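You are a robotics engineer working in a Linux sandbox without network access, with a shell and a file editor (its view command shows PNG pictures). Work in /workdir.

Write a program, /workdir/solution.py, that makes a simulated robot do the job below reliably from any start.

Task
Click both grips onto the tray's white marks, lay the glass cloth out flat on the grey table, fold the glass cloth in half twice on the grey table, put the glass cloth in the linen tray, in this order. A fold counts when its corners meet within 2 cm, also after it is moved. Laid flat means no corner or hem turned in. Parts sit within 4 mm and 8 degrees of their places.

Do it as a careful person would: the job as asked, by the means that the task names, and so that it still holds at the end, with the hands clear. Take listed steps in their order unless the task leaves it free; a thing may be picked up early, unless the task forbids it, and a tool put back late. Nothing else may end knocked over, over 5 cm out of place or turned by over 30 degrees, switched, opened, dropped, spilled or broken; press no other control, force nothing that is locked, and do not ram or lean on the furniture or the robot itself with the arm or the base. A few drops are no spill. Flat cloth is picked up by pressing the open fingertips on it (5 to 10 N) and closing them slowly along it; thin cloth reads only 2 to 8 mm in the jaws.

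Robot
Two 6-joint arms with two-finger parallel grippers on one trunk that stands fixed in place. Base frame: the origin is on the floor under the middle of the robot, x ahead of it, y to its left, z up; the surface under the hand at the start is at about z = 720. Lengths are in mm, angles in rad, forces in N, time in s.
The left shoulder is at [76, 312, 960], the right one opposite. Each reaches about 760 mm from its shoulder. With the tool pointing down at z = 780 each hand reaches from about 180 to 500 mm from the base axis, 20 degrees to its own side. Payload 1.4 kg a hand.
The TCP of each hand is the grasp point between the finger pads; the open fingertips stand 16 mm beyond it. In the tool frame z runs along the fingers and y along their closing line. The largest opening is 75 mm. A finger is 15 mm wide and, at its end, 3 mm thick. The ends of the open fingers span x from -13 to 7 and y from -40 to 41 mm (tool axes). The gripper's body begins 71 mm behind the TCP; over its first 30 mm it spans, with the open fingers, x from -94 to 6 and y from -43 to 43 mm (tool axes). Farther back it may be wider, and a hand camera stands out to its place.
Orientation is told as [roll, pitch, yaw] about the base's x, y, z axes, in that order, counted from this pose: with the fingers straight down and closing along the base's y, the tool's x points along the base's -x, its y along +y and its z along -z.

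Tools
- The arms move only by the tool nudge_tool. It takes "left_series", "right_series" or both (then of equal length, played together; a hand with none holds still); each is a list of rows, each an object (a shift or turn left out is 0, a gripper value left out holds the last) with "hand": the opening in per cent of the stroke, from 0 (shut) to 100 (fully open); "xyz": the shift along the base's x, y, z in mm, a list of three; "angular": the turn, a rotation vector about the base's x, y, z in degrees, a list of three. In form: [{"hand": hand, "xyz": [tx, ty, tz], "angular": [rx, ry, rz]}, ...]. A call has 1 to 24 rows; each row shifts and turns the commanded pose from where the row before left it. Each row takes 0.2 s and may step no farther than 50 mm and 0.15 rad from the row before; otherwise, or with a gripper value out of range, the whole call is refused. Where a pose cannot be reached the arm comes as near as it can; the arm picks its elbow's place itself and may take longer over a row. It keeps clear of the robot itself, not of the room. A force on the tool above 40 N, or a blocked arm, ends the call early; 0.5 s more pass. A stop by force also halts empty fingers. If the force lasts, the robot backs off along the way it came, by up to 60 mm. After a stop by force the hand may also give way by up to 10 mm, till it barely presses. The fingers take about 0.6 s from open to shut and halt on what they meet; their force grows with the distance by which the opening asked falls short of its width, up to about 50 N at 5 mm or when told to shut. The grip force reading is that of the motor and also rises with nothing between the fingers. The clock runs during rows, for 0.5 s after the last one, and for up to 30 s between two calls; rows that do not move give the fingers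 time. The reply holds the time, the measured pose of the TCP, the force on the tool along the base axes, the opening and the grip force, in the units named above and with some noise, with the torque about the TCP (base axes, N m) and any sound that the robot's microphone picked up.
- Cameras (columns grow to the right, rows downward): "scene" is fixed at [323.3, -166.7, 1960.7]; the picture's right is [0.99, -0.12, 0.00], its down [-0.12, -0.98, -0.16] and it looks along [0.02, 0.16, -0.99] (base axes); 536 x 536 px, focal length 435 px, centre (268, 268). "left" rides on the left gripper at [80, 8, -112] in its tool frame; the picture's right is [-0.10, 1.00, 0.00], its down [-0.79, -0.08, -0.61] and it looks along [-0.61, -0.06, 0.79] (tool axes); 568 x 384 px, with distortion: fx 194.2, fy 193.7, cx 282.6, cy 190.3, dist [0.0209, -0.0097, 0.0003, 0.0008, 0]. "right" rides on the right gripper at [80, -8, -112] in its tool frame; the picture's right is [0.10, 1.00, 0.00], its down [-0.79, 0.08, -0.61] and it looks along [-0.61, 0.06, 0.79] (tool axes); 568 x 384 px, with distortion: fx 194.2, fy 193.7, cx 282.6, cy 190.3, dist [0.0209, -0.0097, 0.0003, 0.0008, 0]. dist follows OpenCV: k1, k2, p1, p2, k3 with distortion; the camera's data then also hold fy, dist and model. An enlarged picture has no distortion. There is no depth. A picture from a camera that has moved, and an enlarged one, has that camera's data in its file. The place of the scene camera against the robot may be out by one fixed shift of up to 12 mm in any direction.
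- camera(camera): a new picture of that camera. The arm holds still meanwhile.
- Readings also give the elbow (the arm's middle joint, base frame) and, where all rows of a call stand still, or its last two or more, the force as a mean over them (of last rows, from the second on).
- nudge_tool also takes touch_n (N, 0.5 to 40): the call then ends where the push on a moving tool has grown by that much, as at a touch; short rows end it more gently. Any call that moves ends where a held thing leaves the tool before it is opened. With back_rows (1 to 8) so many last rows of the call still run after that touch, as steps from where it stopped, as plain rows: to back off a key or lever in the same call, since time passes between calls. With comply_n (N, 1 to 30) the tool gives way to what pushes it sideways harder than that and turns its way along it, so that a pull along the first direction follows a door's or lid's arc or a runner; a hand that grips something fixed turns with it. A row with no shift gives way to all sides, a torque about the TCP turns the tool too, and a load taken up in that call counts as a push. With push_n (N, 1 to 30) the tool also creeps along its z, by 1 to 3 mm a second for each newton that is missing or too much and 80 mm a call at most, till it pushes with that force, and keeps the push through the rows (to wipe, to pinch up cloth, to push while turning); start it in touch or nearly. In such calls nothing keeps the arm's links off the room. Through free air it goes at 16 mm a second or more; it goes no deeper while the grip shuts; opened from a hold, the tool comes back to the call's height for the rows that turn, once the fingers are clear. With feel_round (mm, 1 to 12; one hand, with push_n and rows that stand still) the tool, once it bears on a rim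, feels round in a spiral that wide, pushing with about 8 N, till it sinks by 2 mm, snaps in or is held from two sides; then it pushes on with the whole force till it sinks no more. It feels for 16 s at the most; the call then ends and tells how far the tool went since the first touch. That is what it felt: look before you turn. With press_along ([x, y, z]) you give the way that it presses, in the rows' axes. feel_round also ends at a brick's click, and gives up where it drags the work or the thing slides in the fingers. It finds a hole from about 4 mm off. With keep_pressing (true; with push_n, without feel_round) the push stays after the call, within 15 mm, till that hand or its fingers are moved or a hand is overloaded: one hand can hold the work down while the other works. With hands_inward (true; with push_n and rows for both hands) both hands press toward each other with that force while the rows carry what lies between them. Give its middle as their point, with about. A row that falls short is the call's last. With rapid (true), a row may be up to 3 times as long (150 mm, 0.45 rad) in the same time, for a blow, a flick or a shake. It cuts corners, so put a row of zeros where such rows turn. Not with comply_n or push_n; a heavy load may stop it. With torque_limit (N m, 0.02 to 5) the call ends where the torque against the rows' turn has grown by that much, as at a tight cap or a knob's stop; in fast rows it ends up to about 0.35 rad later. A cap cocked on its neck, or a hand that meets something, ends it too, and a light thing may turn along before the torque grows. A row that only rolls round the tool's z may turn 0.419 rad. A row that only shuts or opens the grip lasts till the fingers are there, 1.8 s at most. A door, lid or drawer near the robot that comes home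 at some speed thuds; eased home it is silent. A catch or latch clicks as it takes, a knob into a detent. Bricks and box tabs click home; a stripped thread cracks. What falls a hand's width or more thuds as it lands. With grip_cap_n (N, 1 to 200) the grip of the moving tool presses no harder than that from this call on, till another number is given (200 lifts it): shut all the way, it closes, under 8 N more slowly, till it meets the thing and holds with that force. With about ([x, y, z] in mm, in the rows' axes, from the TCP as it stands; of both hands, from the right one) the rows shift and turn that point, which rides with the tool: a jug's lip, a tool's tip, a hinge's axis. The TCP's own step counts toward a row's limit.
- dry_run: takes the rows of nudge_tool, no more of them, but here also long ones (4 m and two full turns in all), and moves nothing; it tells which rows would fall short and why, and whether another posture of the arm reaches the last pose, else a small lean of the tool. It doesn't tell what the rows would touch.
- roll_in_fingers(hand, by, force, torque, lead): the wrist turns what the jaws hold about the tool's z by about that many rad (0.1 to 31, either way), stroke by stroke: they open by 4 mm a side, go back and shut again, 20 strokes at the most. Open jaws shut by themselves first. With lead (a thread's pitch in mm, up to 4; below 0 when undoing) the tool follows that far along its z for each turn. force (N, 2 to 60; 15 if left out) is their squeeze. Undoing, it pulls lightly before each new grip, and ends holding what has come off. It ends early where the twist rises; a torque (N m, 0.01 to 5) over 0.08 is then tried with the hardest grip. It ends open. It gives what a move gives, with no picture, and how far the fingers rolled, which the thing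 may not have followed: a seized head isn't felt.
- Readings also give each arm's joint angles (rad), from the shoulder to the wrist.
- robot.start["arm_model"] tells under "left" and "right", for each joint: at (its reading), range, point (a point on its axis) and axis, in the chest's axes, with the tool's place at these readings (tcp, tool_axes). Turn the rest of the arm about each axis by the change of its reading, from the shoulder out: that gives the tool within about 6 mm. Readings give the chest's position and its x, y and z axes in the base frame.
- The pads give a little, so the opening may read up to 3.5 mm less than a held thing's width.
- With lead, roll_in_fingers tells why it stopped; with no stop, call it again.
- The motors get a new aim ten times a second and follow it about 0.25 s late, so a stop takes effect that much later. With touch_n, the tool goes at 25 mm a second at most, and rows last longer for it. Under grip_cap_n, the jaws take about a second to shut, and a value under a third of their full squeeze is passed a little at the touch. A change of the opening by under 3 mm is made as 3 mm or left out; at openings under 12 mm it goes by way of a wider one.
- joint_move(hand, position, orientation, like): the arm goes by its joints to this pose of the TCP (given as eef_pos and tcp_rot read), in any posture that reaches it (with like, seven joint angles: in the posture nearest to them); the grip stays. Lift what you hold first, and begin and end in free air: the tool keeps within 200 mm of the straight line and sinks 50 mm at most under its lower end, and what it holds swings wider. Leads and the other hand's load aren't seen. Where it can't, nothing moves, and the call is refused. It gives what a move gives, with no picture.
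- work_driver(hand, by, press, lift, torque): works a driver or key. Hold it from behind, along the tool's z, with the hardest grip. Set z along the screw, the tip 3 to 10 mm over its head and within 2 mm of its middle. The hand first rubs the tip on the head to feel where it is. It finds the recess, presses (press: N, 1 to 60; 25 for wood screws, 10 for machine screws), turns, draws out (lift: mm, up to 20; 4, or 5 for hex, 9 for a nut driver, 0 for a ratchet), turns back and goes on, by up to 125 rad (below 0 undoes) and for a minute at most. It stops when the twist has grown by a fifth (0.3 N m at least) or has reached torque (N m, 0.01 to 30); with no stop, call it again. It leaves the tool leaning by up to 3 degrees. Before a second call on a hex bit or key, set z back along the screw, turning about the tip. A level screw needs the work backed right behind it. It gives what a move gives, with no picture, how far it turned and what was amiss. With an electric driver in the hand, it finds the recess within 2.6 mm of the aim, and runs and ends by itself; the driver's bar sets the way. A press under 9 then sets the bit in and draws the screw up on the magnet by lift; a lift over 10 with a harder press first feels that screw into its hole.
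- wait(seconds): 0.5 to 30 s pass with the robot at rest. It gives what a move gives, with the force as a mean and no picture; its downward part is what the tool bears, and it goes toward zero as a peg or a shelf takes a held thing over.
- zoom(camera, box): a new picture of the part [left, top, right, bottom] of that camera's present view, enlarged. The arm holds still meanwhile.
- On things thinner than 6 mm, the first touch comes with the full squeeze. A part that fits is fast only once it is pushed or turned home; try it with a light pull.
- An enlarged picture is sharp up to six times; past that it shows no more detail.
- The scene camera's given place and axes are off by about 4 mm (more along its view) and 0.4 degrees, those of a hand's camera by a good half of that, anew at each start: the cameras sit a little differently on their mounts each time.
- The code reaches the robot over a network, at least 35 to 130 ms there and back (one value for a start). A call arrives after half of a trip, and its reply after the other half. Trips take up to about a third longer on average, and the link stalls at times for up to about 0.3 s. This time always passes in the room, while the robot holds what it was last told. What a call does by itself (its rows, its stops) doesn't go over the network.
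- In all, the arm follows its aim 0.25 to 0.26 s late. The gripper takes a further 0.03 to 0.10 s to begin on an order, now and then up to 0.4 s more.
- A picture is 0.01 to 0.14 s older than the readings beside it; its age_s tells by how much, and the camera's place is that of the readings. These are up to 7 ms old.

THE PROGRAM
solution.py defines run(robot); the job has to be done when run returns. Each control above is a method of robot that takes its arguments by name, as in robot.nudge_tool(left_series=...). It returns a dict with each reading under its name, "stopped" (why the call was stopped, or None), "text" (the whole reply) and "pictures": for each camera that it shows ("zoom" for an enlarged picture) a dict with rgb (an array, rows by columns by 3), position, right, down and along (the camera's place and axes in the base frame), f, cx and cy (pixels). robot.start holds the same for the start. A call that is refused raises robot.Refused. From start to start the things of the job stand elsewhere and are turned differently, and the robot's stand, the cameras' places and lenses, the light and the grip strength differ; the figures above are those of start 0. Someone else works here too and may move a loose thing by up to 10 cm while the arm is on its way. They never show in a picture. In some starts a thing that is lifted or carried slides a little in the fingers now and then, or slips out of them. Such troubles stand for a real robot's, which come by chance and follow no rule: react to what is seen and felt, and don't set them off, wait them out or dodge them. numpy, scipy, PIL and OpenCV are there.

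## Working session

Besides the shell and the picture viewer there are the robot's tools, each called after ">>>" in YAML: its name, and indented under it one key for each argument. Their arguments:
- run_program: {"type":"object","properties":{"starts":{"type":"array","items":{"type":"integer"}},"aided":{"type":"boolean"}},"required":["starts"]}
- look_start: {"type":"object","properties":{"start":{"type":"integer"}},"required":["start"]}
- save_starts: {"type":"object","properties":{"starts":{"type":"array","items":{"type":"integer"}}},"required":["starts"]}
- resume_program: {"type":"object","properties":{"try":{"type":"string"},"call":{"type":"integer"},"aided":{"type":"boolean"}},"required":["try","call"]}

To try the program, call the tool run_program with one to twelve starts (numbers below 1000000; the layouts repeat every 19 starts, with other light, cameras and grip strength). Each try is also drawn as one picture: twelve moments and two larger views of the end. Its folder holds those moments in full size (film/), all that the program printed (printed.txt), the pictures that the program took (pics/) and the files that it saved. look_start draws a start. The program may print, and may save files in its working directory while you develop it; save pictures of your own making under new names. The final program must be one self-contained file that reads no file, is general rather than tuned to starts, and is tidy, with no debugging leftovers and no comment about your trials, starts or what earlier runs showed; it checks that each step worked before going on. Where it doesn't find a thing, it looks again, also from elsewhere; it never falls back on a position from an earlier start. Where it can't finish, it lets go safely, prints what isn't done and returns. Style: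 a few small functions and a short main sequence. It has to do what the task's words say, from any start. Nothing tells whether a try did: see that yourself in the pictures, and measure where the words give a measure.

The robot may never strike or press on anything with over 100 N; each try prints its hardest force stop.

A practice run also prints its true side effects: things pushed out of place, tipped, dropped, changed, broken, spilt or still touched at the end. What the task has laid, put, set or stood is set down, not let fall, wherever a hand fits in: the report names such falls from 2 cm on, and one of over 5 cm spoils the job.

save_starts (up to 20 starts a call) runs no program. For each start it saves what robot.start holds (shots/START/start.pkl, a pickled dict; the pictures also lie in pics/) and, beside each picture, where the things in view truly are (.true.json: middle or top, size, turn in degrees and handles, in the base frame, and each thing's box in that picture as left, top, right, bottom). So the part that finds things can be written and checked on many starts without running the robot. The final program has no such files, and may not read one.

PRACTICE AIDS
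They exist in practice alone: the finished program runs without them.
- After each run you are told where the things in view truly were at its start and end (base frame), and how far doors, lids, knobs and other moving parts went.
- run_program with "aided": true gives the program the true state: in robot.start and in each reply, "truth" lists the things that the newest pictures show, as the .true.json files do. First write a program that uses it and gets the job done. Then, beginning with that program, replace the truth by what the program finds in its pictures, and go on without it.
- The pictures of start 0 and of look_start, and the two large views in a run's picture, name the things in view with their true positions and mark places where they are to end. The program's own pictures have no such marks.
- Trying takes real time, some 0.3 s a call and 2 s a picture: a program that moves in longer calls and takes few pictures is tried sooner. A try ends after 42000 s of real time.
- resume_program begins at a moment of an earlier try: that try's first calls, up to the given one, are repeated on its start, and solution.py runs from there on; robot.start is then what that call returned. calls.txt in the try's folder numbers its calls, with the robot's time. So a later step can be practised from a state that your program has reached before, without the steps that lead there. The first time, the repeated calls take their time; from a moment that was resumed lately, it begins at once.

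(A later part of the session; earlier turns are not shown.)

View /workdir/m.png

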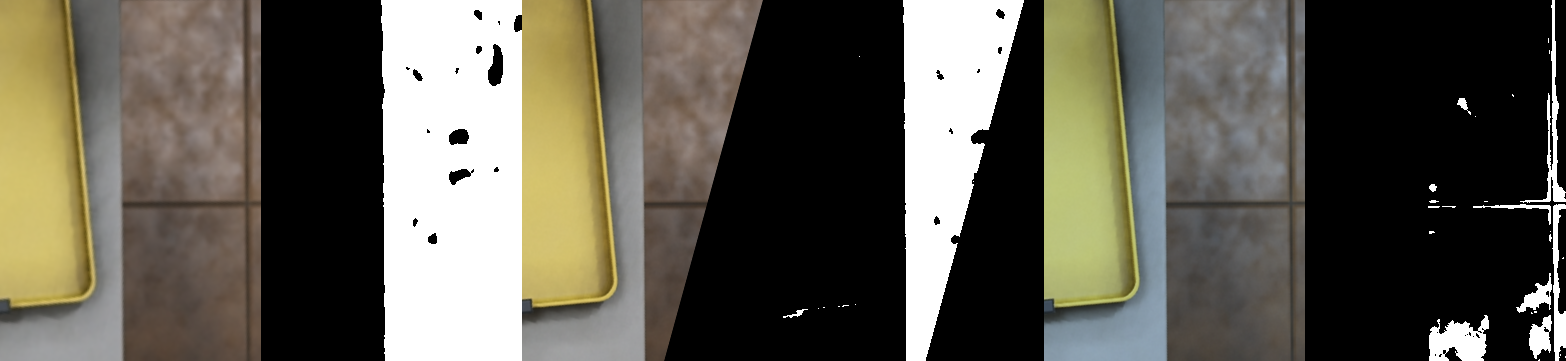

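```bash
cd /workdir && wc -l src/*.py && cat src/1_core.py
```

```text
   73 src/0_dev.py
  386 src/1_core.py
  143 src/2_vision.py
  275 src/3_tray.py
  108 src/4_see.py
  553 src/5_cloth.py
   93 src/6_main.py
 1631 total
"""Click two grips onto a tray, spread a glass cloth, fold it twice and lay it in the tray.

All places are in the frame of the scene camera's picture. The hand cameras are matched against what
that picture shows, and a running estimate of the arms' joint errors turns such places into commands.
"""
import copy
from collections import namedtuple
from contextlib import suppress
from itertools import product

import cv2
import numpy as np
from scipy import ndimage
from scipy.spatial import cKDTree
from scipy.spatial.transform import Rotation

np.set_printoptions(precision=1, suppress=True, linewidth=170)  # DEV
HANDS = ("left", "right")
UP = np.array([0.0, 0.0, 1.0])
TOOL_DOWN = np.diag([-1.0, 1.0, -1.0])
TABLE = 720.0
TIP = 16.5  # from the TCP down to where the fingertips touch
STROKE = 75.0
TRUNK = 238.0  # how far ahead an upright wrist has to stay to clear the robot
JOINT_STIFFNESS = np.array([70.0, 70.0, 70.0, 8.7, 8.7, 8.7])  # N m per rad

Pose = namedtuple("Pose", "pos rot")
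norm = np.linalg.norm


class Trouble(Exception):
    """A step did not go as planned."""


# ---------------------------------------------------------------- geometry

def unit(vector):
    return np.asarray(vector, float) / (norm(vector) + 1e-12)


def turn(rotation_vector):
    return cv2.Rodrigues(np.asarray(rotation_vector, float))[0]


def turn_between(start, end):
    return Rotation.from_matrix(end @ start.T).as_rotvec()


def heading(degrees):
    return np.array([np.cos(np.radians(degrees)), np.sin(np.radians(degrees)), 0.0])


def bearing(vector):
    return np.degrees(np.arctan2(vector[1], vector[0]))


def wrap(degrees, period=360.0):
    return (degrees + period / 2) % period - period / 2


def at(place, z):
    return np.array([place[0], place[1], z], float)


def raised(pose, height):
    return Pose(pose.pos + height * UP, pose.rot)


def facing(degrees, lean=0.0):
    """The tool with its camera behind it and its fingers leaning toward a bearing; it closes across that."""
    return turn(np.radians(degrees) * UP) @ turn([0.0, -np.radians(lean), 0.0]) @ TOOL_DOWN


# ---------------------------------------------------------------- the robot

class Arm:
    """Kinematics of one arm."""

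    def __init__(self, model, chest):
        self.real = [i for i, axis in enumerate(model["axis"]) if norm(axis) > 0.5]
        self.home = np.array(model["at"])[self.real]
        self.low, self.high = np.array(model["range"])[self.real].T
        self.points = np.array(model["point"])[self.real] + chest
        self.axes = np.array([unit(model["axis"][i]) for i in self.real])
        self.tool = Pose(np.array(model["tcp"]) + chest, np.array(model["tool_axes"]).T)

    def forward(self, joints):
        """The tool's pose, and its shift and turn per rad of each joint."""
        rot, shift, points, axes = np.eye(3), np.zeros(3), [], []
        for axis, point, angle in zip(self.axes, self.points, joints - self.home):
            points.append(rot @ point + shift)
            axes.append(rot @ axis)
            step = turn(axis * angle)
            shift, rot = shift + rot @ (point - step @ point), rot @ step
        pose = Pose(rot @ self.tool.pos + shift, rot @ self.tool.rot)
        return pose, np.vstack([np.cross(axes, pose.pos - np.array(points)).T, np.array(axes).T])

    def solve(self, pose, margin=0.0):
        """The joint angles that come nearest to a pose, and whether they reach it."""
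        low, high = self.low + margin * np.array([1, 1, 5, 1, 1, 1]), self.high - margin
        scale = np.repeat([1.0, 200.0], 3)
        joints = self.home.copy()
        for _ in range(25):
            now, slopes = self.forward(joints)
            miss, slopes = scale * np.r_[pose.pos - now.pos, turn_between(now.rot, pose.rot)], scale[:, None] * slopes
            if norm(miss) < 0.3:
                return joints, True
            step = np.linalg.solve(slopes.T @ slopes + 30 * np.eye(6), slopes.T @ miss)
            joints = np.clip(joints + step * min(1.0, 0.5 / np.abs(step).max()), low, high)
        return joints, False


class Calibration:
    """A Kalman filter for both arms' joint errors and the scene camera's shift."""

    FIRST = np.radians([0.7, 0.7, 1.0, 2.5, 2.0, 2.5])
    DRIFT = np.radians([0.25, 0.25, 0.35, 0.9, 0.6, 0.6])
    SWUNG = np.radians([0.0, 0.0, 0.0, 3.5, 2.0, 1.0])  # the play in a wrist that has been swung far round

    def __init__(self):
        self.state = np.zeros(15)
        self.spread = np.diag(np.r_[self.FIRST, self.FIRST, 9.0, 9.0, 1.5] ** 2)
        self.posture = {}

    @staticmethod
    def effect(hand, slopes):
        blocks = [slopes * (hand == other) for other in HANDS]
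        return np.hstack(blocks + [np.eye(6, 3)])

    def error(self, hand, slopes):
        return self.effect(hand, slopes) @ self.state

    def doubt(self, hand, joints, slopes):
        """The covariance of the error at a new posture."""
        share = min(1.0, 0.1 + norm(joints - self.posture.get(hand, joints)))
        self.posture[hand] = joints
        own = np.arange(6) + 6 * HANDS.index(hand)
        self.spread[own, own] += share * self.DRIFT ** 2
        effect = self.effect(hand, slopes)
        return effect @ self.spread @ effect.T

    def loosened(self, hand, play):
        """A copy that allows for more play in a hand's joints."""
        other, own = copy.deepcopy(self), np.arange(6) + 6 * HANDS.index(hand)
        other.spread[own, own] += play ** 2
        return other

    def learn(self, hand, slopes, change, before, after):
        gain = self.spread @ self.effect(hand, slopes).T @ np.linalg.inv(before)
        self.state += gain @ change
        self.spread -= gain @ (before - after) @ gain.T


class Rig:
    """The robot with its commanded poses, its latest readings and its calibration."""

    def __init__(self, robot):
        self.robot, self.now = robot, robot.start
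        RIG[:] = [self]  # DEV
        if "left_eef_pos" not in self.now:  # DEV
            self.now = robot.wait(seconds=0.5)  # DEV
        if "scene" not in robot.start["pictures"]:  # DEV
            robot.start["pictures"]["scene"] = robot.camera(camera="scene")["pictures"]["scene"]  # DEV
        self.scene = View(robot.start["pictures"]["scene"])
        self.arms = {h: Arm(robot.start["arm_model"][h], np.array(self.now["chest position"])) for h in HANDS}
        self.aim = {h: self.read(h) for h in HANDS}
        self.trim = {h: np.zeros(6) for h in HANDS}  # what the joints' sag and friction take from a command just now
        self.jolted = set()  # hands whose command is not known well since a stop
        self.mount = {h: np.zeros(3) for h in HANDS}  # how far each camera sits off its given place, in tool axes
        self.clicks = 0
        self.calibration = Calibration()

    def read(self, hand):
        rot = Rotation.from_euler("xyz", self.now[hand + "_tcp_rot"]).as_matrix() @ TOOL_DOWN
        return Pose(np.array(self.now[hand + "_eef_pos"]), rot)

    def joints(self, hand):
        return np.array(self.now[hand + "_joint angles"])[self.arms[hand].real]

    def width(self, hand):
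        return self.now[hand + "_grip_width"]

    def error(self, hand, joints):
        return self.calibration.error(hand, self.arms[hand].forward(joints)[1])

    def pose(self, hand):
        """Where the tool truly is, as far as is known."""
        read, error = self.read(hand), self.error(hand, self.joints(hand))
        return Pose(read.pos + error[:3], turn(error[3:]) @ read.rot)

    def command(self, hand, pose, load=(0.0, 0.0, 0.0)):
        """The command that brings the tool truly to a pose, also where a load (N) acts on its fingertips."""
        arm = self.arms[hand]
        slopes = arm.forward(arm.solve(pose)[0])[1]
        torques = slopes.T @ np.r_[load, np.cross(-TIP * UP, load)] / 1000
        change = self.trim[hand] - self.calibration.error(hand, slopes) - slopes @ (torques / JOINT_STIFFNESS)
        return Pose(pose.pos + change[:3], turn(change[3:]) @ pose.rot)

    def reaches(self, hand, pose, load=(0.0, 0.0, 0.0)):
        goal = self.command(hand, pose, load)
        overhang = 42 * max(0.0, -goal.rot[0, 0]) + 105 * min(goal.rot[0, 2], 0.55)
        beside = abs((goal.pos + goal.rot @ (94, 0, -112))[1]) > 520  # the camera is past the trunk's end
        return (beside or goal.pos[0] - overhang > TRUNK) and self.arms[hand].solve(goal, 0.08)[1]

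    def play(self, rows, **options):
        """Send rows; a refusal, a stop, a slip or a row that falls short is trouble."""
        for first in range(0, len(next(iter(rows.values()))), 24):
            try:
                self.now = self.robot.nudge_tool(**{h + "_series": r[first:first + 24] for h, r in rows.items()}, **options)
            except self.robot.Refused as refusal:
                self.now = {**self.now, "stopped": f"refused: {refusal}", "text": ""}
            notes(self.now)  # DEV
            self.clicks += any(line.startswith("heard") and ("snap" in line or "click" in line) for line in self.now["text"].splitlines())
            if self.now["stopped"] or "out of reach" in self.now["text"]:
                self.aim.update({h: self.read(h) for h in rows})
                self.jolted.update(rows)
                raise Trouble(self.now["stopped"] or "a place is out of reach")

    def steer(self, paths, step=30.0, openings=(), **options):
        """Play paths of commanded poses, at most step mm a row, with an opening of the jaws for each pose if given."""
        rows = {h: [] for h in paths}
        for index, goals in enumerate(zip(*paths.values())):
            legs = {h: (goal.pos - self.aim[h].pos, turn_between(self.aim[h].rot, goal.rot)) for h, goal in zip(paths, goals)}
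            count = int(max(max(norm(shift) / step, norm(spin) / min(0.14, 0.006 * step)) for shift, spin in legs.values())) + 1
            jaws = {"hand": 100 * openings[index] / STROKE} if len(openings) else {}
            for hand, (shift, spin) in legs.items():
                rows[hand] += [{"xyz": (shift / count).tolist(), "angular": np.degrees(spin / count).tolist(), **jaws}] * count
            self.aim.update(zip(paths, goals))
        self.play(rows, **options)

    def move(self, paths, step=30.0, load=(0.0, 0.0, 0.0), **options):
        """Move hands together through true poses: one pose or a list of them for each."""
        paths = {h: [path] if isinstance(path, Pose) else path for h, path in paths.items()}
        self.steer({h: [self.command(h, pose, load) for pose in path] for h, path in paths.items()}, step, **options)

    def travel(self, goals):
        """Move hands through free air the way that their joints turn, rising or sinking evenly."""
        paths = {}
        for hand, goal in goals.items():
            arm, start = self.arms[hand], self.pose(hand)
            self.trim[hand] = np.zeros(6)
            if hand in self.jolted:
                self.jolted.remove(hand)
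                self.aim[hand] = self.read(hand)
            first, last = arm.solve(start)[0], arm.solve(goal)[0]
            between = {share: arm.forward(first + share * (last - first))[0] for share in (0.25, 0.5, 0.75)}
            paths[hand] = [Pose(at(pose.pos, start.pos[2] + share * (goal.pos - start.pos)[2]), pose.rot) for share, pose in between.items()] + [goal]
        self.move(paths, step=48)

    def settle(self, goals, within=1.0, tries=4):
        """Go to poses in free air and work off what the soft joints fall short of them."""
        self.move(goals, step=15)
        for _ in range(tries):
            misses = {h: np.r_[goal.pos - self.pose(h).pos, turn_between(self.pose(h).rot, goal.rot)] for h, goal in goals.items()}
            if all(norm(miss[:3]) < within and norm(miss[3:]) < 0.009 * within for miss in misses.values()):
                return
            for hand, miss in misses.items():
                self.trim[hand] += 0.9 * miss
            self.move(goals)

    def press(self, goals, force):
        """Bear down on what the tools rest on at these poses, without skidding."""
        self.move(goals, step=7, load=force * UP)

    def rests_at(self, hand, goal, fingers=2):
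        """Correct the calibration by a tool that rests at a goal's height, and on two fingers at its slope; gives by how much it was off."""
        joints, pose = self.joints(hand), self.pose(hand)
        slopes = self.arms[hand].forward(joints)[1]
        before = self.calibration.doubt(hand, joints, slopes)
        felt = np.array([np.r_[UP, 0, 0, 0], np.r_[0, 0, 0, np.cross(pose.rot[:, 1], UP)]])
        miss = np.array([goal.pos[2] - pose.pos[2], goal.rot[2, 1] - pose.rot[2, 1]])
        gain = before @ felt.T @ np.linalg.inv(felt @ before @ felt.T + np.diag([0.4, 0.002 if fingers == 2 else 1.0]) ** 2)
        self.calibration.learn(hand, slopes, gain @ miss, before, before - gain @ felt @ before)
        return miss

    def unload(self, hands):
        """Take the push off the tools, so that they cannot spring forward."""
        with suppress(Trouble):
            self.steer({h: [raised(self.read(h), 2)] for h in hands}, step=20)

    def jaws(self, hands, *openings, **options):
        self.play({h: [{"hand": 100 * mm / STROKE} for mm in openings] for h in hands}, **options)

    def enlarge(self, camera, view, centre, half):
        """An enlarged picture of a square on the table, of which a view shows the whole."""
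        corners = view.pixels([at(centre, TABLE) + 1.2 * half * heading(angle) for angle in range(0, 360, 30)])
        size = np.array(view.image.shape[1::-1])
        span = int(min(np.ptp(corners, axis=0).max(), size.min()))
        left, top = np.clip(corners.mean(0) - span / 2, 0, size - span).astype(int).tolist()
        reply = self.robot.zoom(camera=camera, box=[left, top, left + span, top + span])
        self.truth = reply.get("truth")  # DEV
        return View(reply["pictures"]["zoom"])

    def look(self, centre, half):
        return self.enlarge("scene", self.scene, centre, half)

    def placed(self, hand, view):
        """A picture of a hand's camera, placed where that camera truly is."""
        read = self.read(hand)
        view = view.moved(read.pos, np.r_[read.rot @ self.mount[hand], 0, 0, 0])
        return view.moved(read.pos, self.error(hand, self.joints(hand)))

    def glance(self, hand):
        reply = self.robot.camera(camera=hand)
        self.truth = reply.get("truth")  # DEV
        return self.placed(hand, View(reply["pictures"][hand]))

    def peer(self, hand, centre, half):
        return self.placed(hand, self.enlarge(hand, self.glance(hand), centre, half))

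    def sight_fingers(self, hand):
        """Learn how a camera sits on its hand from where it shows the tip of the shut fingers."""
        self.jaws([hand], 0)
        view, pose, steps = self.glance(hand), self.pose(hand), np.arange(-12, 12.1, 0.25)
        tip, across = pose.pos + pose.rot @ [5.0, 0.0, 15.3], pose.rot[:, 1]
        down = np.cross(unit(tip - view.centre), across)
        light = view.sample(tip + steps[:, None, None] * down + steps[None, :, None] * across).max(-1)
        dark = biggest(light < np.sqrt(np.percentile(light, 2) * np.median(light)))
        top = np.argmax(dark.sum(1) > 8)
        end = dark[top + 6:top + 18]
        print("   fingers", hand, steps[top], (end * steps).sum() / end.sum(), end.sum() / 48)  # DEV
        if abs(steps[top]) < 7 and 3.5 < end.sum() / 48 < 6.5:
            self.mount[hand] -= (steps[top] * down + (end * steps).sum() / end.sum() * across) @ pose.rot

    def locate(self, hand, outline, colour):
        """Correct the calibration by matching a hand's picture to a known outline; gives the corrected picture."""
        view, pose, joints = self.glance(hand), self.pose(hand), self.joints(hand)
        places, normals = borders(colour(view.image))
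        clear = clear_of_fingers(view, pose, self.width(hand), places)
        slopes, (points, tangents) = self.arms[hand].forward(joints)[1], outline(view)

        def match(play):
            calibration = self.calibration.loosened(hand, play)
            before = calibration.doubt(hand, joints, slopes)
            change, after, fitted = align(places[clear], normals[clear], lambda change: drawn(view.moved(pose.pos, change), points, tangents), before)
            calibration.learn(hand, slopes, change, before, after)
            calibration.dev = (change, after, fitted, clear.sum(), before)  # DEV
            return fitted * (change @ np.linalg.solve(before, change) < 45), change, calibration

        strict, loose = match(0.0), match(2 * Calibration.FIRST)
        fitted, change, calibration = loose if loose[0] > 1.15 * strict[0] else strict
        show_fit(self, hand, view.moved(pose.pos, change), points, *calibration.dev)  # DEV
        if calibration is loose[2]: print("   LOOSE", strict[0], loose[0])  # DEV
        if fitted < 60:
            raise Trouble("the hand camera does not see things where they were")
        self.calibration = calibration
        return view.moved(pose.pos, change)


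PARKED = {"left": Pose(np.array([170.0, 520.0, 960.0]), facing(30)), "right": Pose(np.array([130.0, -80.0, 1010.0]), facing(75, 14))}
LOOKOUT = {"right": Pose(np.array([310.0, -170.0, 1055.0]), facing(0, 15)), "left": Pose(np.array([310.0, 290.0, 1055.0]), facing(0, 15))}


def park(rig, hands=HANDS):
    """Take hands up and out of the scene camera's way."""
    poses = {h: rig.pose(h) for h in hands}
    with suppress(Trouble):
        rig.move({h: Pose(at(pose.pos, max(pose.pos[2], 830)), pose.rot) for h, pose in poses.items()}, step=40)
    rig.travel({h: PARKED[h] for h in hands})


def let_go(rig, hands):
    """Open hands where they are, and park them."""
    opening = max(40, *(rig.width(h) for h in hands))
    for _ in range(4):
        rig.unload(hands)
        with suppress(Trouble):
            rig.jaws(hands, opening)
        if min(rig.width(h) for h in hands) > opening - 5:
            break
    park(rig, hands)


def search(rig, find, *args):
    """Let a function find its thing with the scene camera or else with a hand's, from high over the table."""
    for hand, lookout in LOOKOUT.items():
        with suppress(Trouble):
            return find(rig.look, *args)
        print("   SEARCH", find.__name__, hand)  # DEV
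        rig.jaws([hand], STROKE)
        rig.travel({hand: lookout})
        view = rig.glance(hand)
        park(rig, [hand])
        with suppress(Trouble):
            return find(lambda centre, half: view, *args)
    return find(rig.look, *args)
```

```bash
cd /workdir && cat src/2_vision.py
```

```text
# ---------------------------------------------------------------- pictures

class View:
    """A picture, freed of distortion and colour cast, with its camera."""

    def __init__(self, picture):
        self.centre = np.array(picture["position"], float)
        self.axes = np.array([picture["right"], picture["down"], picture["along"]], float).T
        self.focal = np.array([picture["f"], picture.get("fy", picture["f"])])
        self.middle = np.array([picture["cx"], picture["cy"]]) - 0.5
        rgb = picture["rgb"]
        if "dist" in picture:
            lens = np.array([[self.focal[0], 0, self.middle[0]], [0, self.focal[1], self.middle[1]], [0, 0, 1]])
            rgb = cv2.undistort(rgb, lens, np.array(picture["dist"], float))
        image = cv2.GaussianBlur(rgb.astype(np.float32), (0, 0), 0.7)
        some = image.reshape(-1, 3)[::5]
        grey = some[(np.ptp(some, axis=1) < 0.22 * some.max(1)) & (some.max(1) > 70)]
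        cast = np.median(grey / grey.mean(1, keepdims=True), axis=0) if len(grey) > 200 else np.ones(3)
        self.image = (image / cast).astype(np.float32)
        self.scored = {None: self.image}

    def moved(self, pivot, change):
        """The same picture with its camera shifted, and turned about a pivot."""
        view, spin = copy.copy(self), turn(change[3:])
        view.centre, view.axes = pivot + change[:3] + spin @ (self.centre - pivot), spin @ self.axes
        return view

    def pixels(self, points):
        local = (np.asarray(points, float) - self.centre) @ self.axes
        return local[..., :2] / np.maximum(local[..., 2:], 1.0) * self.focal + self.middle

    def sample(self, points, score=None):
        """The picture's colours, or a score of them, at a two-dimensional array of points."""
        where = self.pixels(points).astype(np.float32)
        if score not in self.scored:
            self.scored[score] = score(self.image)
        return cv2.remap(self.scored[score], where[..., 0], where[..., 1], cv2.INTER_LINEAR)


def grid(centre, half, degrees=0.0, step=1.0):
    """Level points round a centre, out to half[0] along a bearing and half[1] across it."""
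    along, across = (np.arange(-reach, reach + step / 2, step) for reach in np.broadcast_to(half, 2))
    return centre + along[:, None, None] * heading(degrees) + across[None, :, None] * heading(degrees + 90)


def greenness(image):
    return (image[..., 1] - image[..., 0]) / (image[..., 1] + image[..., 0] + 20) - 0.09


def lightness(image):
    return image.mean(-1)


def saturation(image):
    return (image[..., 1] - image[..., 2]) / (image[..., 1] + image[..., 2] + 20)


def yellow_hue(image):
    red, green, blue = np.moveaxis(image, -1, 0)
    return np.minimum(saturation(image) - 0.07, (0.4 * (green - blue) - np.abs(red - 1.08 * green)) / (green + 20))


def tray_colour(image):
    colours = image[yellow_hue(image) > 0]
    if len(colours) < 500:
        raise Trouble("the tray is not in sight")
    return np.median(colours[colours[:, 1] > 0.75 * np.percentile(colours[:, 1], 95)], axis=0)


def yellowness(image):
    colour = tray_colour(image)
    score = np.minimum(2 * yellow_hue(image), 0.4 * ((image[..., 1] - image[..., 2]) / (colour[1] - colour[2]) - 0.4))
    enclosed = cv2.morphologyEx((score > 0).astype(np.uint8), cv2.MORPH_CLOSE, np.ones((35, 35)))
    shaded = (cv2.erode(enclosed, np.ones((5, 5))) > 0) & (saturation(image) > 0.75 * saturation(colour))
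    return np.where(shaded, np.maximum(score, 0.05), score)


def darkness(image):
    return np.minimum(0.58 - image[..., 1] / tray_colour(image)[1], 0.32 - saturation(image))


def brownness(image):
    red, green, blue = np.moveaxis(image, -1, 0)
    return np.minimum((red - blue) / (red + blue + 20) - 0.07, np.minimum(red - green - 0.45 * (green - blue), 10) / 100)


def biggest(mask):
    labels, count = ndimage.label(mask)
    return labels == 1 + np.argmax(np.bincount(labels.ravel())[1:]) if count else mask


def cluster(mask, reach):
    """The biggest group of a mask's patches that come within twice a reach of each other."""
    return biggest(ndimage.binary_dilation(mask, iterations=reach)) & mask


def rectangle_round(points):
    """The middle, the sides (long one first) and the bearing of the smallest rectangle round level points."""
    centre, size, angle = cv2.minAreaRect(points[:, :2].astype(np.float32))
    return np.array(centre), np.sort(size)[::-1], wrap(angle + 90 * (size[0] < size[1]), 180)


def borders(score):
    """Where a score changes sign: places as (column, row), and unit normals that point uphill."""
    inside = score > 0
    rows, cols = np.nonzero(inside & ~ndimage.binary_erosion(inside, border_value=1))
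    slopes = np.gradient(cv2.GaussianBlur(np.tanh(12 * score), (0, 0), 1.5))
    normals = np.c_[slopes[1][rows, cols], slopes[0][rows, cols]]
    normals /= norm(normals, axis=1, keepdims=True) + 1e-9
    return np.c_[cols, rows] - 0.45 * normals, normals


def clear_of_fingers(view, pose, width, places):
    """Which places of a hand's picture are neither at its margin nor at the gripper."""
    tip = view.pixels(pose.pos + TIP * pose.rot[:, 2])
    across, below = (places - tip).T
    inside = (places > 5).all(1) & (places < np.array(view.image.shape[1::-1]) - 6).all(1)
    return inside & ((below < -8) | (np.abs(across) > 0.72 * width + 20 + 1.05 * below))


def drawn(view, points, tangents):
    """An anticlockwise outline as a view shows it: places and inward normals."""
    places = view.pixels(points)
    along = view.pixels(points + tangents) - places
    return places, np.c_[along[:, 1], -along[:, 0]] / (norm(along, axis=1, keepdims=True) + 1e-9)


def align(places, normals, draw, prior):
    """Fit draw(change) -> (places, normals) to seen borders: the change, its covariance, the number that fit."""
    root = np.linalg.cholesky(prior)
    guess = np.zeros(len(root))
    for gate in (40, 28, 20, 14, 10, 7, 5, 4, 3, 2.5, 2, 2):
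        model, front = draw(root @ guess)
        weight = 2.0 * gate + 4
        far, near = cKDTree(np.c_[model, weight * front]).query(np.c_[places, weight * normals])
        miss = ((places - model[near]) * front[near]).sum(1)
        trust = (far < 1.5 * gate + 4) / (1 + (2.5 * miss / gate) ** 2) ** 2 / (1.0 + gate) ** 2
        slopes = np.array([((draw(root @ guess + 0.01 * way)[0] - model)[near] * front[near]).sum(1) * 100 for way in root.T])
        certainty = (slopes * trust) @ slopes.T + np.eye(len(root))
        guess += np.linalg.solve(certainty, (slopes * trust) @ miss - guess)
    return root @ guess, root @ np.linalg.solve(certainty, root.T), int(((np.abs(miss) < 1.5) & (far < 7)).sum())
```

```bash
cd /workdir && cat src/3_tray.py src/6_main.py src/0_dev.py
```

```text
# ---------------------------------------------------------------- the tray and its grips

FLOOR, RIM, WALL = TABLE + 5, TABLE + 40, 4.0
GRIP_LENGTH, GRIP_WIDTH, GRIP_HEIGHT = 80.0, 14.0, 22.0
SLOT = 12.0  # how far a grip goes down over the rim
GRASP = 20.0  # from a held grip's foot up to the TCP
CARRY = RIM + GRASP + 9
NEAR, FAR = -1, 1


class Tray(namedtuple("Tray", "centre yaw bare")):
    """The tray's place, and the sides whose white marks are in view."""

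    HALF = np.array([165.0, 125.0])

    def point(self, along, across, z):
        return at(self.centre, z) + along * heading(self.yaw) + across * heading(self.yaw + 90)

    def local(self, places):
        return (places - at(self.centre, 0)) @ np.c_[heading(self.yaw), heading(self.yaw + 90)]

    def mark(self, side):
        return self.point(side * (self.HALF[0] - WALL / 2), 0, RIM)

    def right_edge(self):
        return min(self.point(end * self.HALF[0], -self.HALF[1], 0)[1] for end in (NEAR, FAR))

    def level_under(self, place):
        """The height at which a grip's foot stands there."""
        beyond = (np.abs(self.local(place)) - self.HALF).max()
        return FLOOR if beyond < -8 else TABLE if beyond > 6 else RIM - SLOT + 2

    def outline(self, view):
        """The yellow silhouette: the rim where a wall is seen from within, else the wall's shaded foot, and the marks' ends."""
        radius, points, tangents = 20.0, [], []
        for quarter, signs in enumerate(((1, 1), (-1, 1), (-1, -1), (1, -1))):
            hub, start = self.point(*(self.HALF - radius) * signs, 0), self.yaw + 90 * quarter
            steps = [(angle, 0.0) for angle in range(0, 90, 6)] + [(90, run) for run in np.arange(0, 2 * (self.HALF[quarter % 2] - radius), 2.0)]
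            points += [hub + radius * heading(start + angle) + run * heading(start + 180) for angle, run in steps]
            tangents += [heading(start + angle + 90) for angle, _ in steps]
        points, tangents = np.array(points), np.array(tangents)
        points[:, 2] = np.where(np.cross(tangents, view.centre - points)[:, 2] > 0, RIM - 1, TABLE + 9)
        yellow = np.abs(self.local(points)[:, 1]) > GRIP_LENGTH / 2 + 6
        pieces = [(points[yellow], tangents[yellow])]
        for side in self.bare:
            for end in (-1, 1):
                over = np.array([self.point(side * (self.HALF[0] - min(run, WALL)), end * GRIP_LENGTH / 2, RIM - max(run - WALL, 0)) for run in range(14)])
                pieces.append((over[:-1], -side * end * np.diff(over, axis=0)))
        return [np.vstack(part) for part in zip(*pieces)]


def find_tray(look, bare=()):
    points = grid(at((450, 250), RIM), 400, step=4)
    yellow = ndimage.binary_opening(look(points[100, 100], 400).sample(points, yellowness) > 0)
    centre, size, line = rectangle_round(points[cluster(yellow, 8)])
    if np.abs(size - 2 * Tray.HALF).max() > 40:
        raise Trouble("the tray is not in sight")
    rough = np.r_[centre, line]
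    view = look(centre, 210)

    def tray(change):
        return Tray(rough[:2] + change[:2], rough[2] + change[2], tuple(bare))

    change = align(*borders(yellowness(view.image)), lambda c: drawn(view, *tray(c).outline(view)), np.diag([15.0, 15.0, 5.0]) ** 2)[0]
    print("   tray", tray(change).centre, round(tray(change).yaw, 2), [(t["centre"], t["yaw"] + 90) for t in true_things(None, "linen tray") if "centre" in t])  # DEV
    return tray(change)


def find_grips(view, centre, half):
    """The middles and bearings of dark bars of a grip's size."""
    points = grid(centre, half, step=0.5)
    dark, found = view.sample(points, darkness), []
    for least in (0.14, 0.07, 0.0, -0.07):  # the strictest first, since it leaves out a bar's shadow
        labels, _ = ndimage.label(cv2.morphologyEx((dark > least).astype(np.uint8), cv2.MORPH_OPEN, np.ones((9, 9))))
        for label in np.nonzero(np.bincount(labels.ravel())[1:] > 2500)[0] + 1:
            blob = points[labels == label]
            spreads, axes = np.linalg.eigh(np.cov(blob[:, :2].T))
            width, length = np.sqrt(12 * np.abs(spreads))
            bar = 11.5 < width < 30 and 70 < length < 95 and len(blob) / 4 > 0.96 * width * length and np.percentile(dark[labels == label], 85) > 0.1
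            if bar and all(norm(blob.mean(0) - other) > 10 for other, _ in found):
                print("      grip", blob.mean(0), round(width, 1), round(length, 1), round(bearing(axes[:, 1]), 1), least, round(len(blob) / 4 / width / length, 2))  # DEV
                found.append((blob.mean(0), bearing(axes[:, 1])))
    return found


def loose_grip(look, tray, side):
    """The loose grip that is nearest to a mark."""
    grips = find_grips(look(tray.centre, 270), at(tray.centre, FLOOR + GRIP_HEIGHT / 2), 260)
    loose = [grip for grip in grips if all(norm(grip[0] - tray.mark(done)) > 45 for done in (NEAR, FAR) if done not in tray.bare)]
    loose = [grip for grip in loose if grip[0][0] > TRUNK + 15]  # the robot's own stand has dark bars too
    if not loose:
        raise Trouble("no loose grip is in sight")
    return min(loose, key=lambda grip: (tray.level_under(grip[0]) == TABLE, norm(grip[0] - tray.mark(side))))


def astride(rig, place, line):
    """The left tool upright at a place, set to close across a line."""
    poses = [Pose(place, facing(wrap(line + 90, 180) - 90 + half)) for half in (0, 180)]
    poses = [pose for pose in poses if rig.reaches("left", pose) and rig.reaches("left", raised(pose, 30))]
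    if not poses:
        raise Trouble("a place on the tray is out of reach")
    return min(poses, key=lambda pose: abs(rig.arms["left"].solve(pose)[0][5]) + 0.2 * norm(turn_between(pose.rot, rig.pose("left").rot)))


def holds(rig, width):
    return abs(rig.width("left") - width + 1) < 2.5


def grasp(rig, goal, width):
    """Come down astride a thing of that width and shut the fingers on it."""
    rig.jaws(["left"], width + 28)
    rig.settle({"left": raised(goal, 26)}, within=2)
    rig.settle({"left": goal}, within=2, tries=1)
    rig.jaws(["left"], 0)
    if not holds(rig, width):
        raise Trouble("the fingers did not get hold")


def pick_grip(rig, tray, centre, line):
    """Take a grip by its middle and lift it just over the rim's height."""
    foot = tray.level_under(centre)
    goal = astride(rig, at(centre, foot + GRASP), line)
    rig.jaws(["left"], 60)
    for height in (100, 55):
        rig.travel({"left": raised(goal, height)})
        view = rig.locate("left", tray.outline, yellowness)
    seen = [grip for grip in find_grips(view, at(centre, foot + GRIP_HEIGHT / 2), 70) if norm((grip[0] - centre)[:2]) < 20]
    if not seen:
        raise Trouble("the grip is no longer there")
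    centre, line = seen[0]
    goal = Pose(at(centre, foot + GRASP), turn(np.radians(wrap(line - bearing(goal.rot[:, 0]), 180)) * UP) @ goal.rot)
    grasp(rig, goal, GRIP_WIDTH)
    rig.move({"left": Pose(at(centre, CARRY), goal.rot)}, step=20)


def held_middle(view, pose):
    """How far the middle of the held grip lies from the TCP, judged by its sides and its end under the camera."""
    line = bearing(-pose.rot[:, 0])
    top = grid(pose.pos - 27 * heading(line) + (GRIP_HEIGHT - GRASP - 1) * UP, (6, 16), line, 0.25)
    least = next((least for least in (0.0, 0.07, 0.14) if biggest(view.sample(top, darkness) > least).mean() * 32 < GRIP_WIDTH + 1), 0.2)  # leaves out shadows
    dark = biggest(view.sample(top, darkness) > least)
    if abs(dark.mean() * 32 - GRIP_WIDTH) > 4:
        raise Trouble("the grip does not lie straight in the fingers")
    across = (top[dark].mean(0) - pose.pos) @ heading(line + 90)
    foot = grid(pose.pos - 40 * heading(line) + across * heading(line + 90) - GRASP * UP, (25, 16), line, 0.25)
    ends = np.where(biggest(view.sample(foot, darkness) > least), (foot - pose.pos) @ heading(line), 0.0).min(0)
    along = np.sort(ends)[12] + GRIP_LENGTH / 2
    print("      held", round(along, 1), round(across, 1), "width", round(dark.mean() * 32, 1), least)  # DEV
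    return along * heading(line) + across * heading(line + 90)


def mark_middle(view, tray, side, line):
    """The middle of a white mark, judged by its end under the camera."""
    colours = view.sample(grid(tray.mark(side) - GRIP_LENGTH / 2 * heading(line) - UP, (15, 0.5), line, 0.25)).mean(1)
    whiteness = colours[:, 2] / (colours[:, 1] + 1)
    bare, white = np.median(whiteness[:12]), np.median(whiteness[-12:])
    print("      mark", round(15 - 30 * np.mean(whiteness > (bare + white) / 2), 1), round(bare, 2), round(white, 2))  # DEV
    if white - bare < 0.15:
        raise Trouble("the white mark is not in sight")
    return tray.mark(side) + (15 - 30 * np.mean(whiteness > (bare + white) / 2)) * heading(line)


def line_up(rig, tray, side):
    """Bring the held grip over a mark; gives the pose in which it would sit home."""
    over = astride(rig, at(tray.mark(side), CARRY), tray.yaw + 90)
    rig.travel({"left": Pose(over.pos - 45 * side * heading(tray.yaw), over.rot)})
    view, along = rig.locate("left", tray.outline, yellowness), -over.rot[:, 0]
    seat = mark_middle(view, tray, side, bearing(along)) - held_middle(view, rig.pose("left")) + (GRASP - SLOT) * UP
    rig.settle({"left": Pose(seat + (SLOT + 7) * UP, over.rot)}, within=2.5)
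    before = rig.pose("left").pos
    rig.locate("left", tray._replace(bare=[other for other in tray.bare if other != side]).outline, yellowness)
    return Pose(seat + along * (along @ (rig.pose("left").pos - before)), over.rot)


def slot_on(rig, seat):
    """Lower the held grip over the rim; where it lands on the rim's top, try a little to each side."""
    for offset in (0, 1.4, -1.4, 2.8, -2.8):
        goal = Pose(seat.pos + offset * seat.rot[:, 1], seat.rot)
        rig.settle({"left": raised(goal, SLOT + 4)}, within=0.8)
        rig.glance("left"); true_grips(rig, "over")  # DEV
        for force in (2, 9):
            rig.press({"left": raised(goal, 5)}, force)
            print(f"      in {offset} {force}", rig.pose('left').pos - goal.pos)  # DEV
            if rig.pose("left").pos[2] < seat.pos[2] + 0.6 * SLOT:
                return goal
    raise Trouble("the grip would not go over the rim")


def press_home(rig, seat):
    """Slot the held grip on and press till it snaps, which it does only right on its mark."""
    clicks = rig.clicks
    for offset in (-0.5, -3, 2, -5.5, 4.5):
        goal = slot_on(rig, Pose(seat.pos + offset * seat.rot[:, 0], seat.rot))
        for force in (9, 16, 22, 27):
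            with suppress(Trouble):
                rig.press({"left": goal}, force)
            print(f"      press {offset} {force}", rig.pose('left').pos - goal.pos, rig.now["left_contact_force"][2])  # DEV
            if rig.clicks > clicks:
                return
        rig.move({"left": raised(goal, SLOT + 4)}, step=10)
    raise Trouble("the grip did not snap on")


def fit_grip(rig, tray, side):
    """Take a loose grip and click it on; one that will not go on is stood back in the tray."""
    pick_grip(rig, tray, *search(rig, loose_grip, tray, side))
    try:
        press_home(rig, line_up(rig, tray, side))
    except Trouble:
        if holds(rig, GRIP_WIDTH):
            rot = facing(bearing(-rig.pose("left").rot[:, 0]))
            rig.travel({"left": Pose(at(rig.pose("left").pos, CARRY + 15), rot)})
            rig.move({"left": [Pose(tray.point(0, 0, z), rot) for z in (CARRY + 15, FLOOR + GRASP)]}, step=15)
        raise


def slide_tray(rig, tray, target):
    """Slide the tray by its left wall till it stands like another one, or as much of the way as the reach allows."""
    for share, along, lean in product((1.0, 0.6, 0.3), (-80, -50, -110, 0, 60), (10, 15, 20, 5, 25, 0, 30)):
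        stop = Tray(tray.centre + share * (target.centre - tray.centre), tray.yaw + share * (target.yaw - tray.yaw), ())
        start, goal = (Pose(each.point(along, Tray.HALF[1] - WALL / 2, RIM + 4), facing(each.yaw, lean)) for each in (tray, stop))
        if all(rig.reaches("left", raised(pose, height)) for pose in (start, goal) for height in (0, 60)):
            break
    else:
        raise Trouble("the tray is out of reach")
    rig.jaws(["left"], 34)
    rig.travel({"left": raised(start, 60)})
    rig.locate("left", tray.outline, yellowness)
    grasp(rig, start, WALL)
    rig.settle({"left": goal}, within=4, tries=2)


def bring_tray(rig, target, within=12):
    """Slide the tray till the camera shows it at a place."""
    for _ in range(5):
        try:
            tray = search(rig, find_tray)
            if norm(tray.centre - target.centre) < within and abs(tray.yaw - target.yaw) < within / 3:
                return tray
            slide_tray(rig, tray, target)
        except Trouble as trouble:
            print(f"Looking again: {trouble}.")
        let_go(rig, ["left"])
    raise Trouble("the tray would not slide")


def shift_needed(rig, tray, side, margin):
    """How far ahead the tray has to go for a mark to be within reach by a margin."""
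    for shift in range(0, 200, 5):
        with suppress(Trouble):
            astride(rig, at(tray.mark(side), CARRY) + side * (margin - shift) * heading(0), tray.yaw + 90)
            return -side * shift
    raise Trouble("the tray is out of reach")


def fit_grips(rig):
    """Click on the near grip and then the far one, sliding the tray so that each mark is within reach."""
    bare = [NEAR, FAR]
    for _ in range(14):
        try:
            tray = search(rig, find_tray, bare)
            true_grips(rig)  # DEV
            if not bare:
                return
            if shift_needed(rig, tray, bare[0], 12):
                slide_tray(rig, tray, tray._replace(centre=tray.centre + (shift_needed(rig, tray, bare[0], 25), 0)))
            else:
                fit_grip(rig, tray, bare[0])
                bare.pop(0)
        except Trouble as trouble:
            print(f"Looking again: {trouble}.")
        let_go(rig, ["left"])
    raise Trouble("the grips would not go on")


# ---------------------------------------------------------------- the job

def make_room(rig):
    """Slide the tray away along the table's left edge; gives that edge's y."""
    tray = search(rig, find_tray)
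    edge = search(rig, left_edge, tray)
    print("   edges", edge, [(t["top"][0] - 390, t["top"][1] + 475) for t in true_things(rig, "grey table")])  # DEV
    sight_tray(rig, tray)
    bring_tray(rig, Tray(np.array([LANE + 276, min(edge - 132, 378)]), 0.0, ()))
    return edge


def fold_and_stow(rig):
    """Look at the cloth and take the step that its shape calls for, till it lies folded in the tray."""
    make_room = (lambda rig: rig.resumed[0]) if hasattr(rig, "resumed") else globals()["make_room"]  # DEV
    edge, folds = make_room(rig), 0
    folds = rig.resumed[1] if hasattr(rig, "resumed") else 0  # DEV
    spreads = 0  # DEV
    for _ in range(16):
        try:
            tray, cloth = search(rig, find_tray), search(rig, Cloth)
            dump(rig)  # DEV
            middle = min(-45, tray.right_edge() - 290)
            print("   box", cloth.centre, cloth.size, round(cloth.line, 1), "folds", folds, "edge", edge)  # DEV
            if tray.level_under(cloth.centre) == FLOOR:
                if not cloth.measures(PACKET, 24):
                    print("Not done: the cloth is in the tray, but its folds have slipped.")
                return
            if folds >= 2 and cloth.measures(PACKET, 30 * (folds - 1)):
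                print("   rolled", rolled_back(cloth))  # DEV
                if folds == 2 and rolled_back(cloth) > 48:
                    print("STEP unroll")  # DEV
                    unrolls = locals().get("unrolls", 0) + 1  # DEV
                    if unrolls > 3: break  # DEV
                    unroll(rig, cloth)
                elif folds == 2:
                    folds = 3
                    print("STEP uncurl")  # DEV
                    uncurl(rig, cloth)
                elif cloth.point(0, 1)[1] < edge + 14:
                    print("STEP slide")  # DEV
                    slide_to_edge(rig, cloth, edge)
                else:
                    print("STEP stow")  # DEV
                    stows = locals().get("stows", 0) + 1  # DEV
                    if stows > 2: break  # DEV
                    take_packet(rig, tray, at((cloth.point(0, 1)[0] - 9, edge), TABLE))
                    lay_in_tray(rig, tray)
            elif folds and cloth.measures(STRIP, 18):
                folds = 2
                print("STEP fold2")  # DEV
                second_fold(rig, cloth, tray)
            elif lies_flat(rig, cloth):
                folds = 1
                print("STEP fold1")  # DEV
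                first_fold(rig, cloth, middle)
            else:
                spreads += 1  # DEV
                if spreads > 3: break  # DEV
                folds = 0
                print("STEP spread")  # DEV
                spread_further(rig, cloth, middle)
        except Trouble as trouble:
            print(f"Looking again: {trouble}.")
            if "no two corners" in str(trouble): break  # DEV
            set_down(rig)
    raise Trouble(("it does not lie flat", "the first fold failed", "the second fold failed", "it is folded, but still on the table")[folds])


def attempt(rig, what, step, *args):
    """Give what a step gives, or True; where it fails, let go and say what is not done."""
    try:
        return step(rig, *args) or True
    except Trouble as trouble:
        print(f"Not done: {what} ({trouble}).")
        builtins.print("FAILED", what, trouble)  # DEV
        with suppress(Trouble):
            set_down(rig)
        return False


def run(robot):
    rig = Rig(robot)
    with suppress(Trouble):
        park(rig)
    if home := attempt(rig, "any part of the job", search, find_tray):
        if attempt(rig, "clicking on both grips, and all work on the cloth", fit_grips):
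            attempt(rig, "folding the cloth and putting it in the tray", fold_and_stow)
        print("STEP home")  # DEV
        attempt(rig, "putting the tray back in its place", bring_tray, home, 18)
        Cloth(rig.look)  # DEV

# DEV-BEGIN
import pickle, time, builtins
LOG = open("log.txt", "a", buffering=1) if __name__ != "__main__" else None
def print(*a, **k):
    builtins.print(*a, **k, file=LOG)
def notes(reply):
    extra = [l for l in reply["text"].split("\n") if not l.startswith(("t:", "left_", "right_", "chest", "left joints allow", "right joints allow", "stops so far", "hardest press"))]
    if extra: print("   note:", reply["t"], [e[:150] for e in extra])

COUNT = [0]
def save(name, image):
    COUNT[0] += 1
    cv2.imwrite(f"d{COUNT[0]:03d}_{name}.png", np.clip(image[:, :, ::-1], 0, 255).astype(np.uint8))

def show_fit(rig, hand, view, points, change, after, fitted, seen, before):
    e = rig.error(hand, rig.joints(hand)); sd = np.sqrt(np.diag(after))
    print(f"   locate#{COUNT[0] + 1}", hand, "chg", change[:3], np.degrees(change[3:]), "err", e[:3], np.degrees(e[3:]), "sd", sd[:3], np.degrees(sd[3:]), "fit", fitted, "/", seen, "chi", round(change @ np.linalg.solve(before, change), 1))
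    im = view.image.copy()
    for q in view.pixels(points)[::3]:
        if 0 <= q[0] < im.shape[1] - 1 and 0 <= q[1] < im.shape[0] - 1: im[int(q[1] + 0.5), int(q[0] + 0.5)] = (255, 0, 0)
    save("loc_" + hand, im)

def show(rig, tag, hands=HANDS):
    for h in hands:
        print(f"{tag} t={rig.now['t']} {h}", rig.pose(h).pos, "lag", rig.read(h).pos - rig.aim[h].pos, np.degrees(turn_between(rig.aim[h].rot, rig.read(h).rot)), "F", np.array(rig.now[h + "_contact_force"]), "w", rig.width(h))

RIG = []
def true_things(rig, name):
    rig = rig or (RIG[0] if RIG else None)
    return [x for x in (getattr(rig, "truth", None) or []) if x["name"] == name]

def true_corners(rig):
    for t in true_things(rig, "glass cloth"):
        c = np.array(t["own_corners"])
        print("   TRUE cloth", c.astype(int).tolist(), t["lies_open"], t["top_z"], "01,12,23,30,02,13:", np.array([norm(c[i] - c[j]) for i, j in ((0, 1), (1, 2), (2, 3), (3, 0), (0, 2), (1, 3))]), {k: v for k, v in t.items() if k not in ("name", "centre", "corners", "own_corners", "top_z", "lies_open")})
        return c

def dump(rig):
    print("STATE", rig.now["t"], repr(dict(state=np.r_[rig.calibration.state, rig.mount["left"], rig.mount["right"]].round(5).tolist())))

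def true_grips(rig, tag=""):
    trays = [t for t in true_things(rig, "linen tray") if "centre" in t]
    for g in true_things(rig, "tray grip"):
        if trays and (not tag or g["centre"][2] > 740):
            t = trays[0]; d = np.array(g["centre"]) - t["centre"]
            print("   TRUE grip", tag, "in tray", np.array([d @ heading(t["yaw"] + 90), d @ heading(t["yaw"] + 180)]), g["foot_top_z"], "yaw", wrap(g["yaw"] - t["yaw"], 180), "tilt", g["tilt"], "tray", t["centre"][:2], t["yaw"] + 90)
# DEV-END

# DEV-BEGIN
def restore(rig, state):
    rig.calibration.state = np.array(state[:15]); rig.calibration.spread *= 0.15
    if len(state) > 15: rig.mount = {"left": np.array(state[15:18]), "right": np.array(state[18:21])}
S17 = [-3e-05, -0.00263, 0.00853, -0.06736, -0.00308, 0.07092, -0.0169, 0.00509, -0.02083, -0.02843, 0.01307, 0.01047, -3.3957, -8.29311, -0.1647]
# DEV-END
# DEV-BEGIN
BOX = [150, 60, 420, 240]
def peek(rig, hands, tag=""):
    for h in hands:
        save("peek", rig.robot.zoom(camera=h, box=BOX)["pictures"]["zoom"]["rgb"])
    if not hands: save("peek", rig.look((450, -100), 420).image)
    for h in list(hands) + ["left"]:
        rig.glance(h); c = true_things(rig, "glass cloth")
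        if c: break
    c = np.array(c[0]["own_corners"]) if c else np.zeros((4, 3))
    print("   peek", tag, [rig.pose(h).pos.round().astype(int).tolist() for h in hands], "c0", c[0].astype(int), "0-3", (c[0] - c[3]).astype(int), "1-2", (c[1] - c[2]).astype(int), "0-1", (c[0] - c[1]).astype(int), "3-2", (c[3] - c[2]).astype(int))
# DEV-END
# DEV-BEGIN
def var(rig, bit):
    if not hasattr(rig, "bits"):
        rig.bits = int(abs(rig.scene.centre[0]) * 10) % 4; print("   BITS", rig.bits & 1, rig.bits >> 1)
    return rig.bits >> bit & 1
# DEV-END
```

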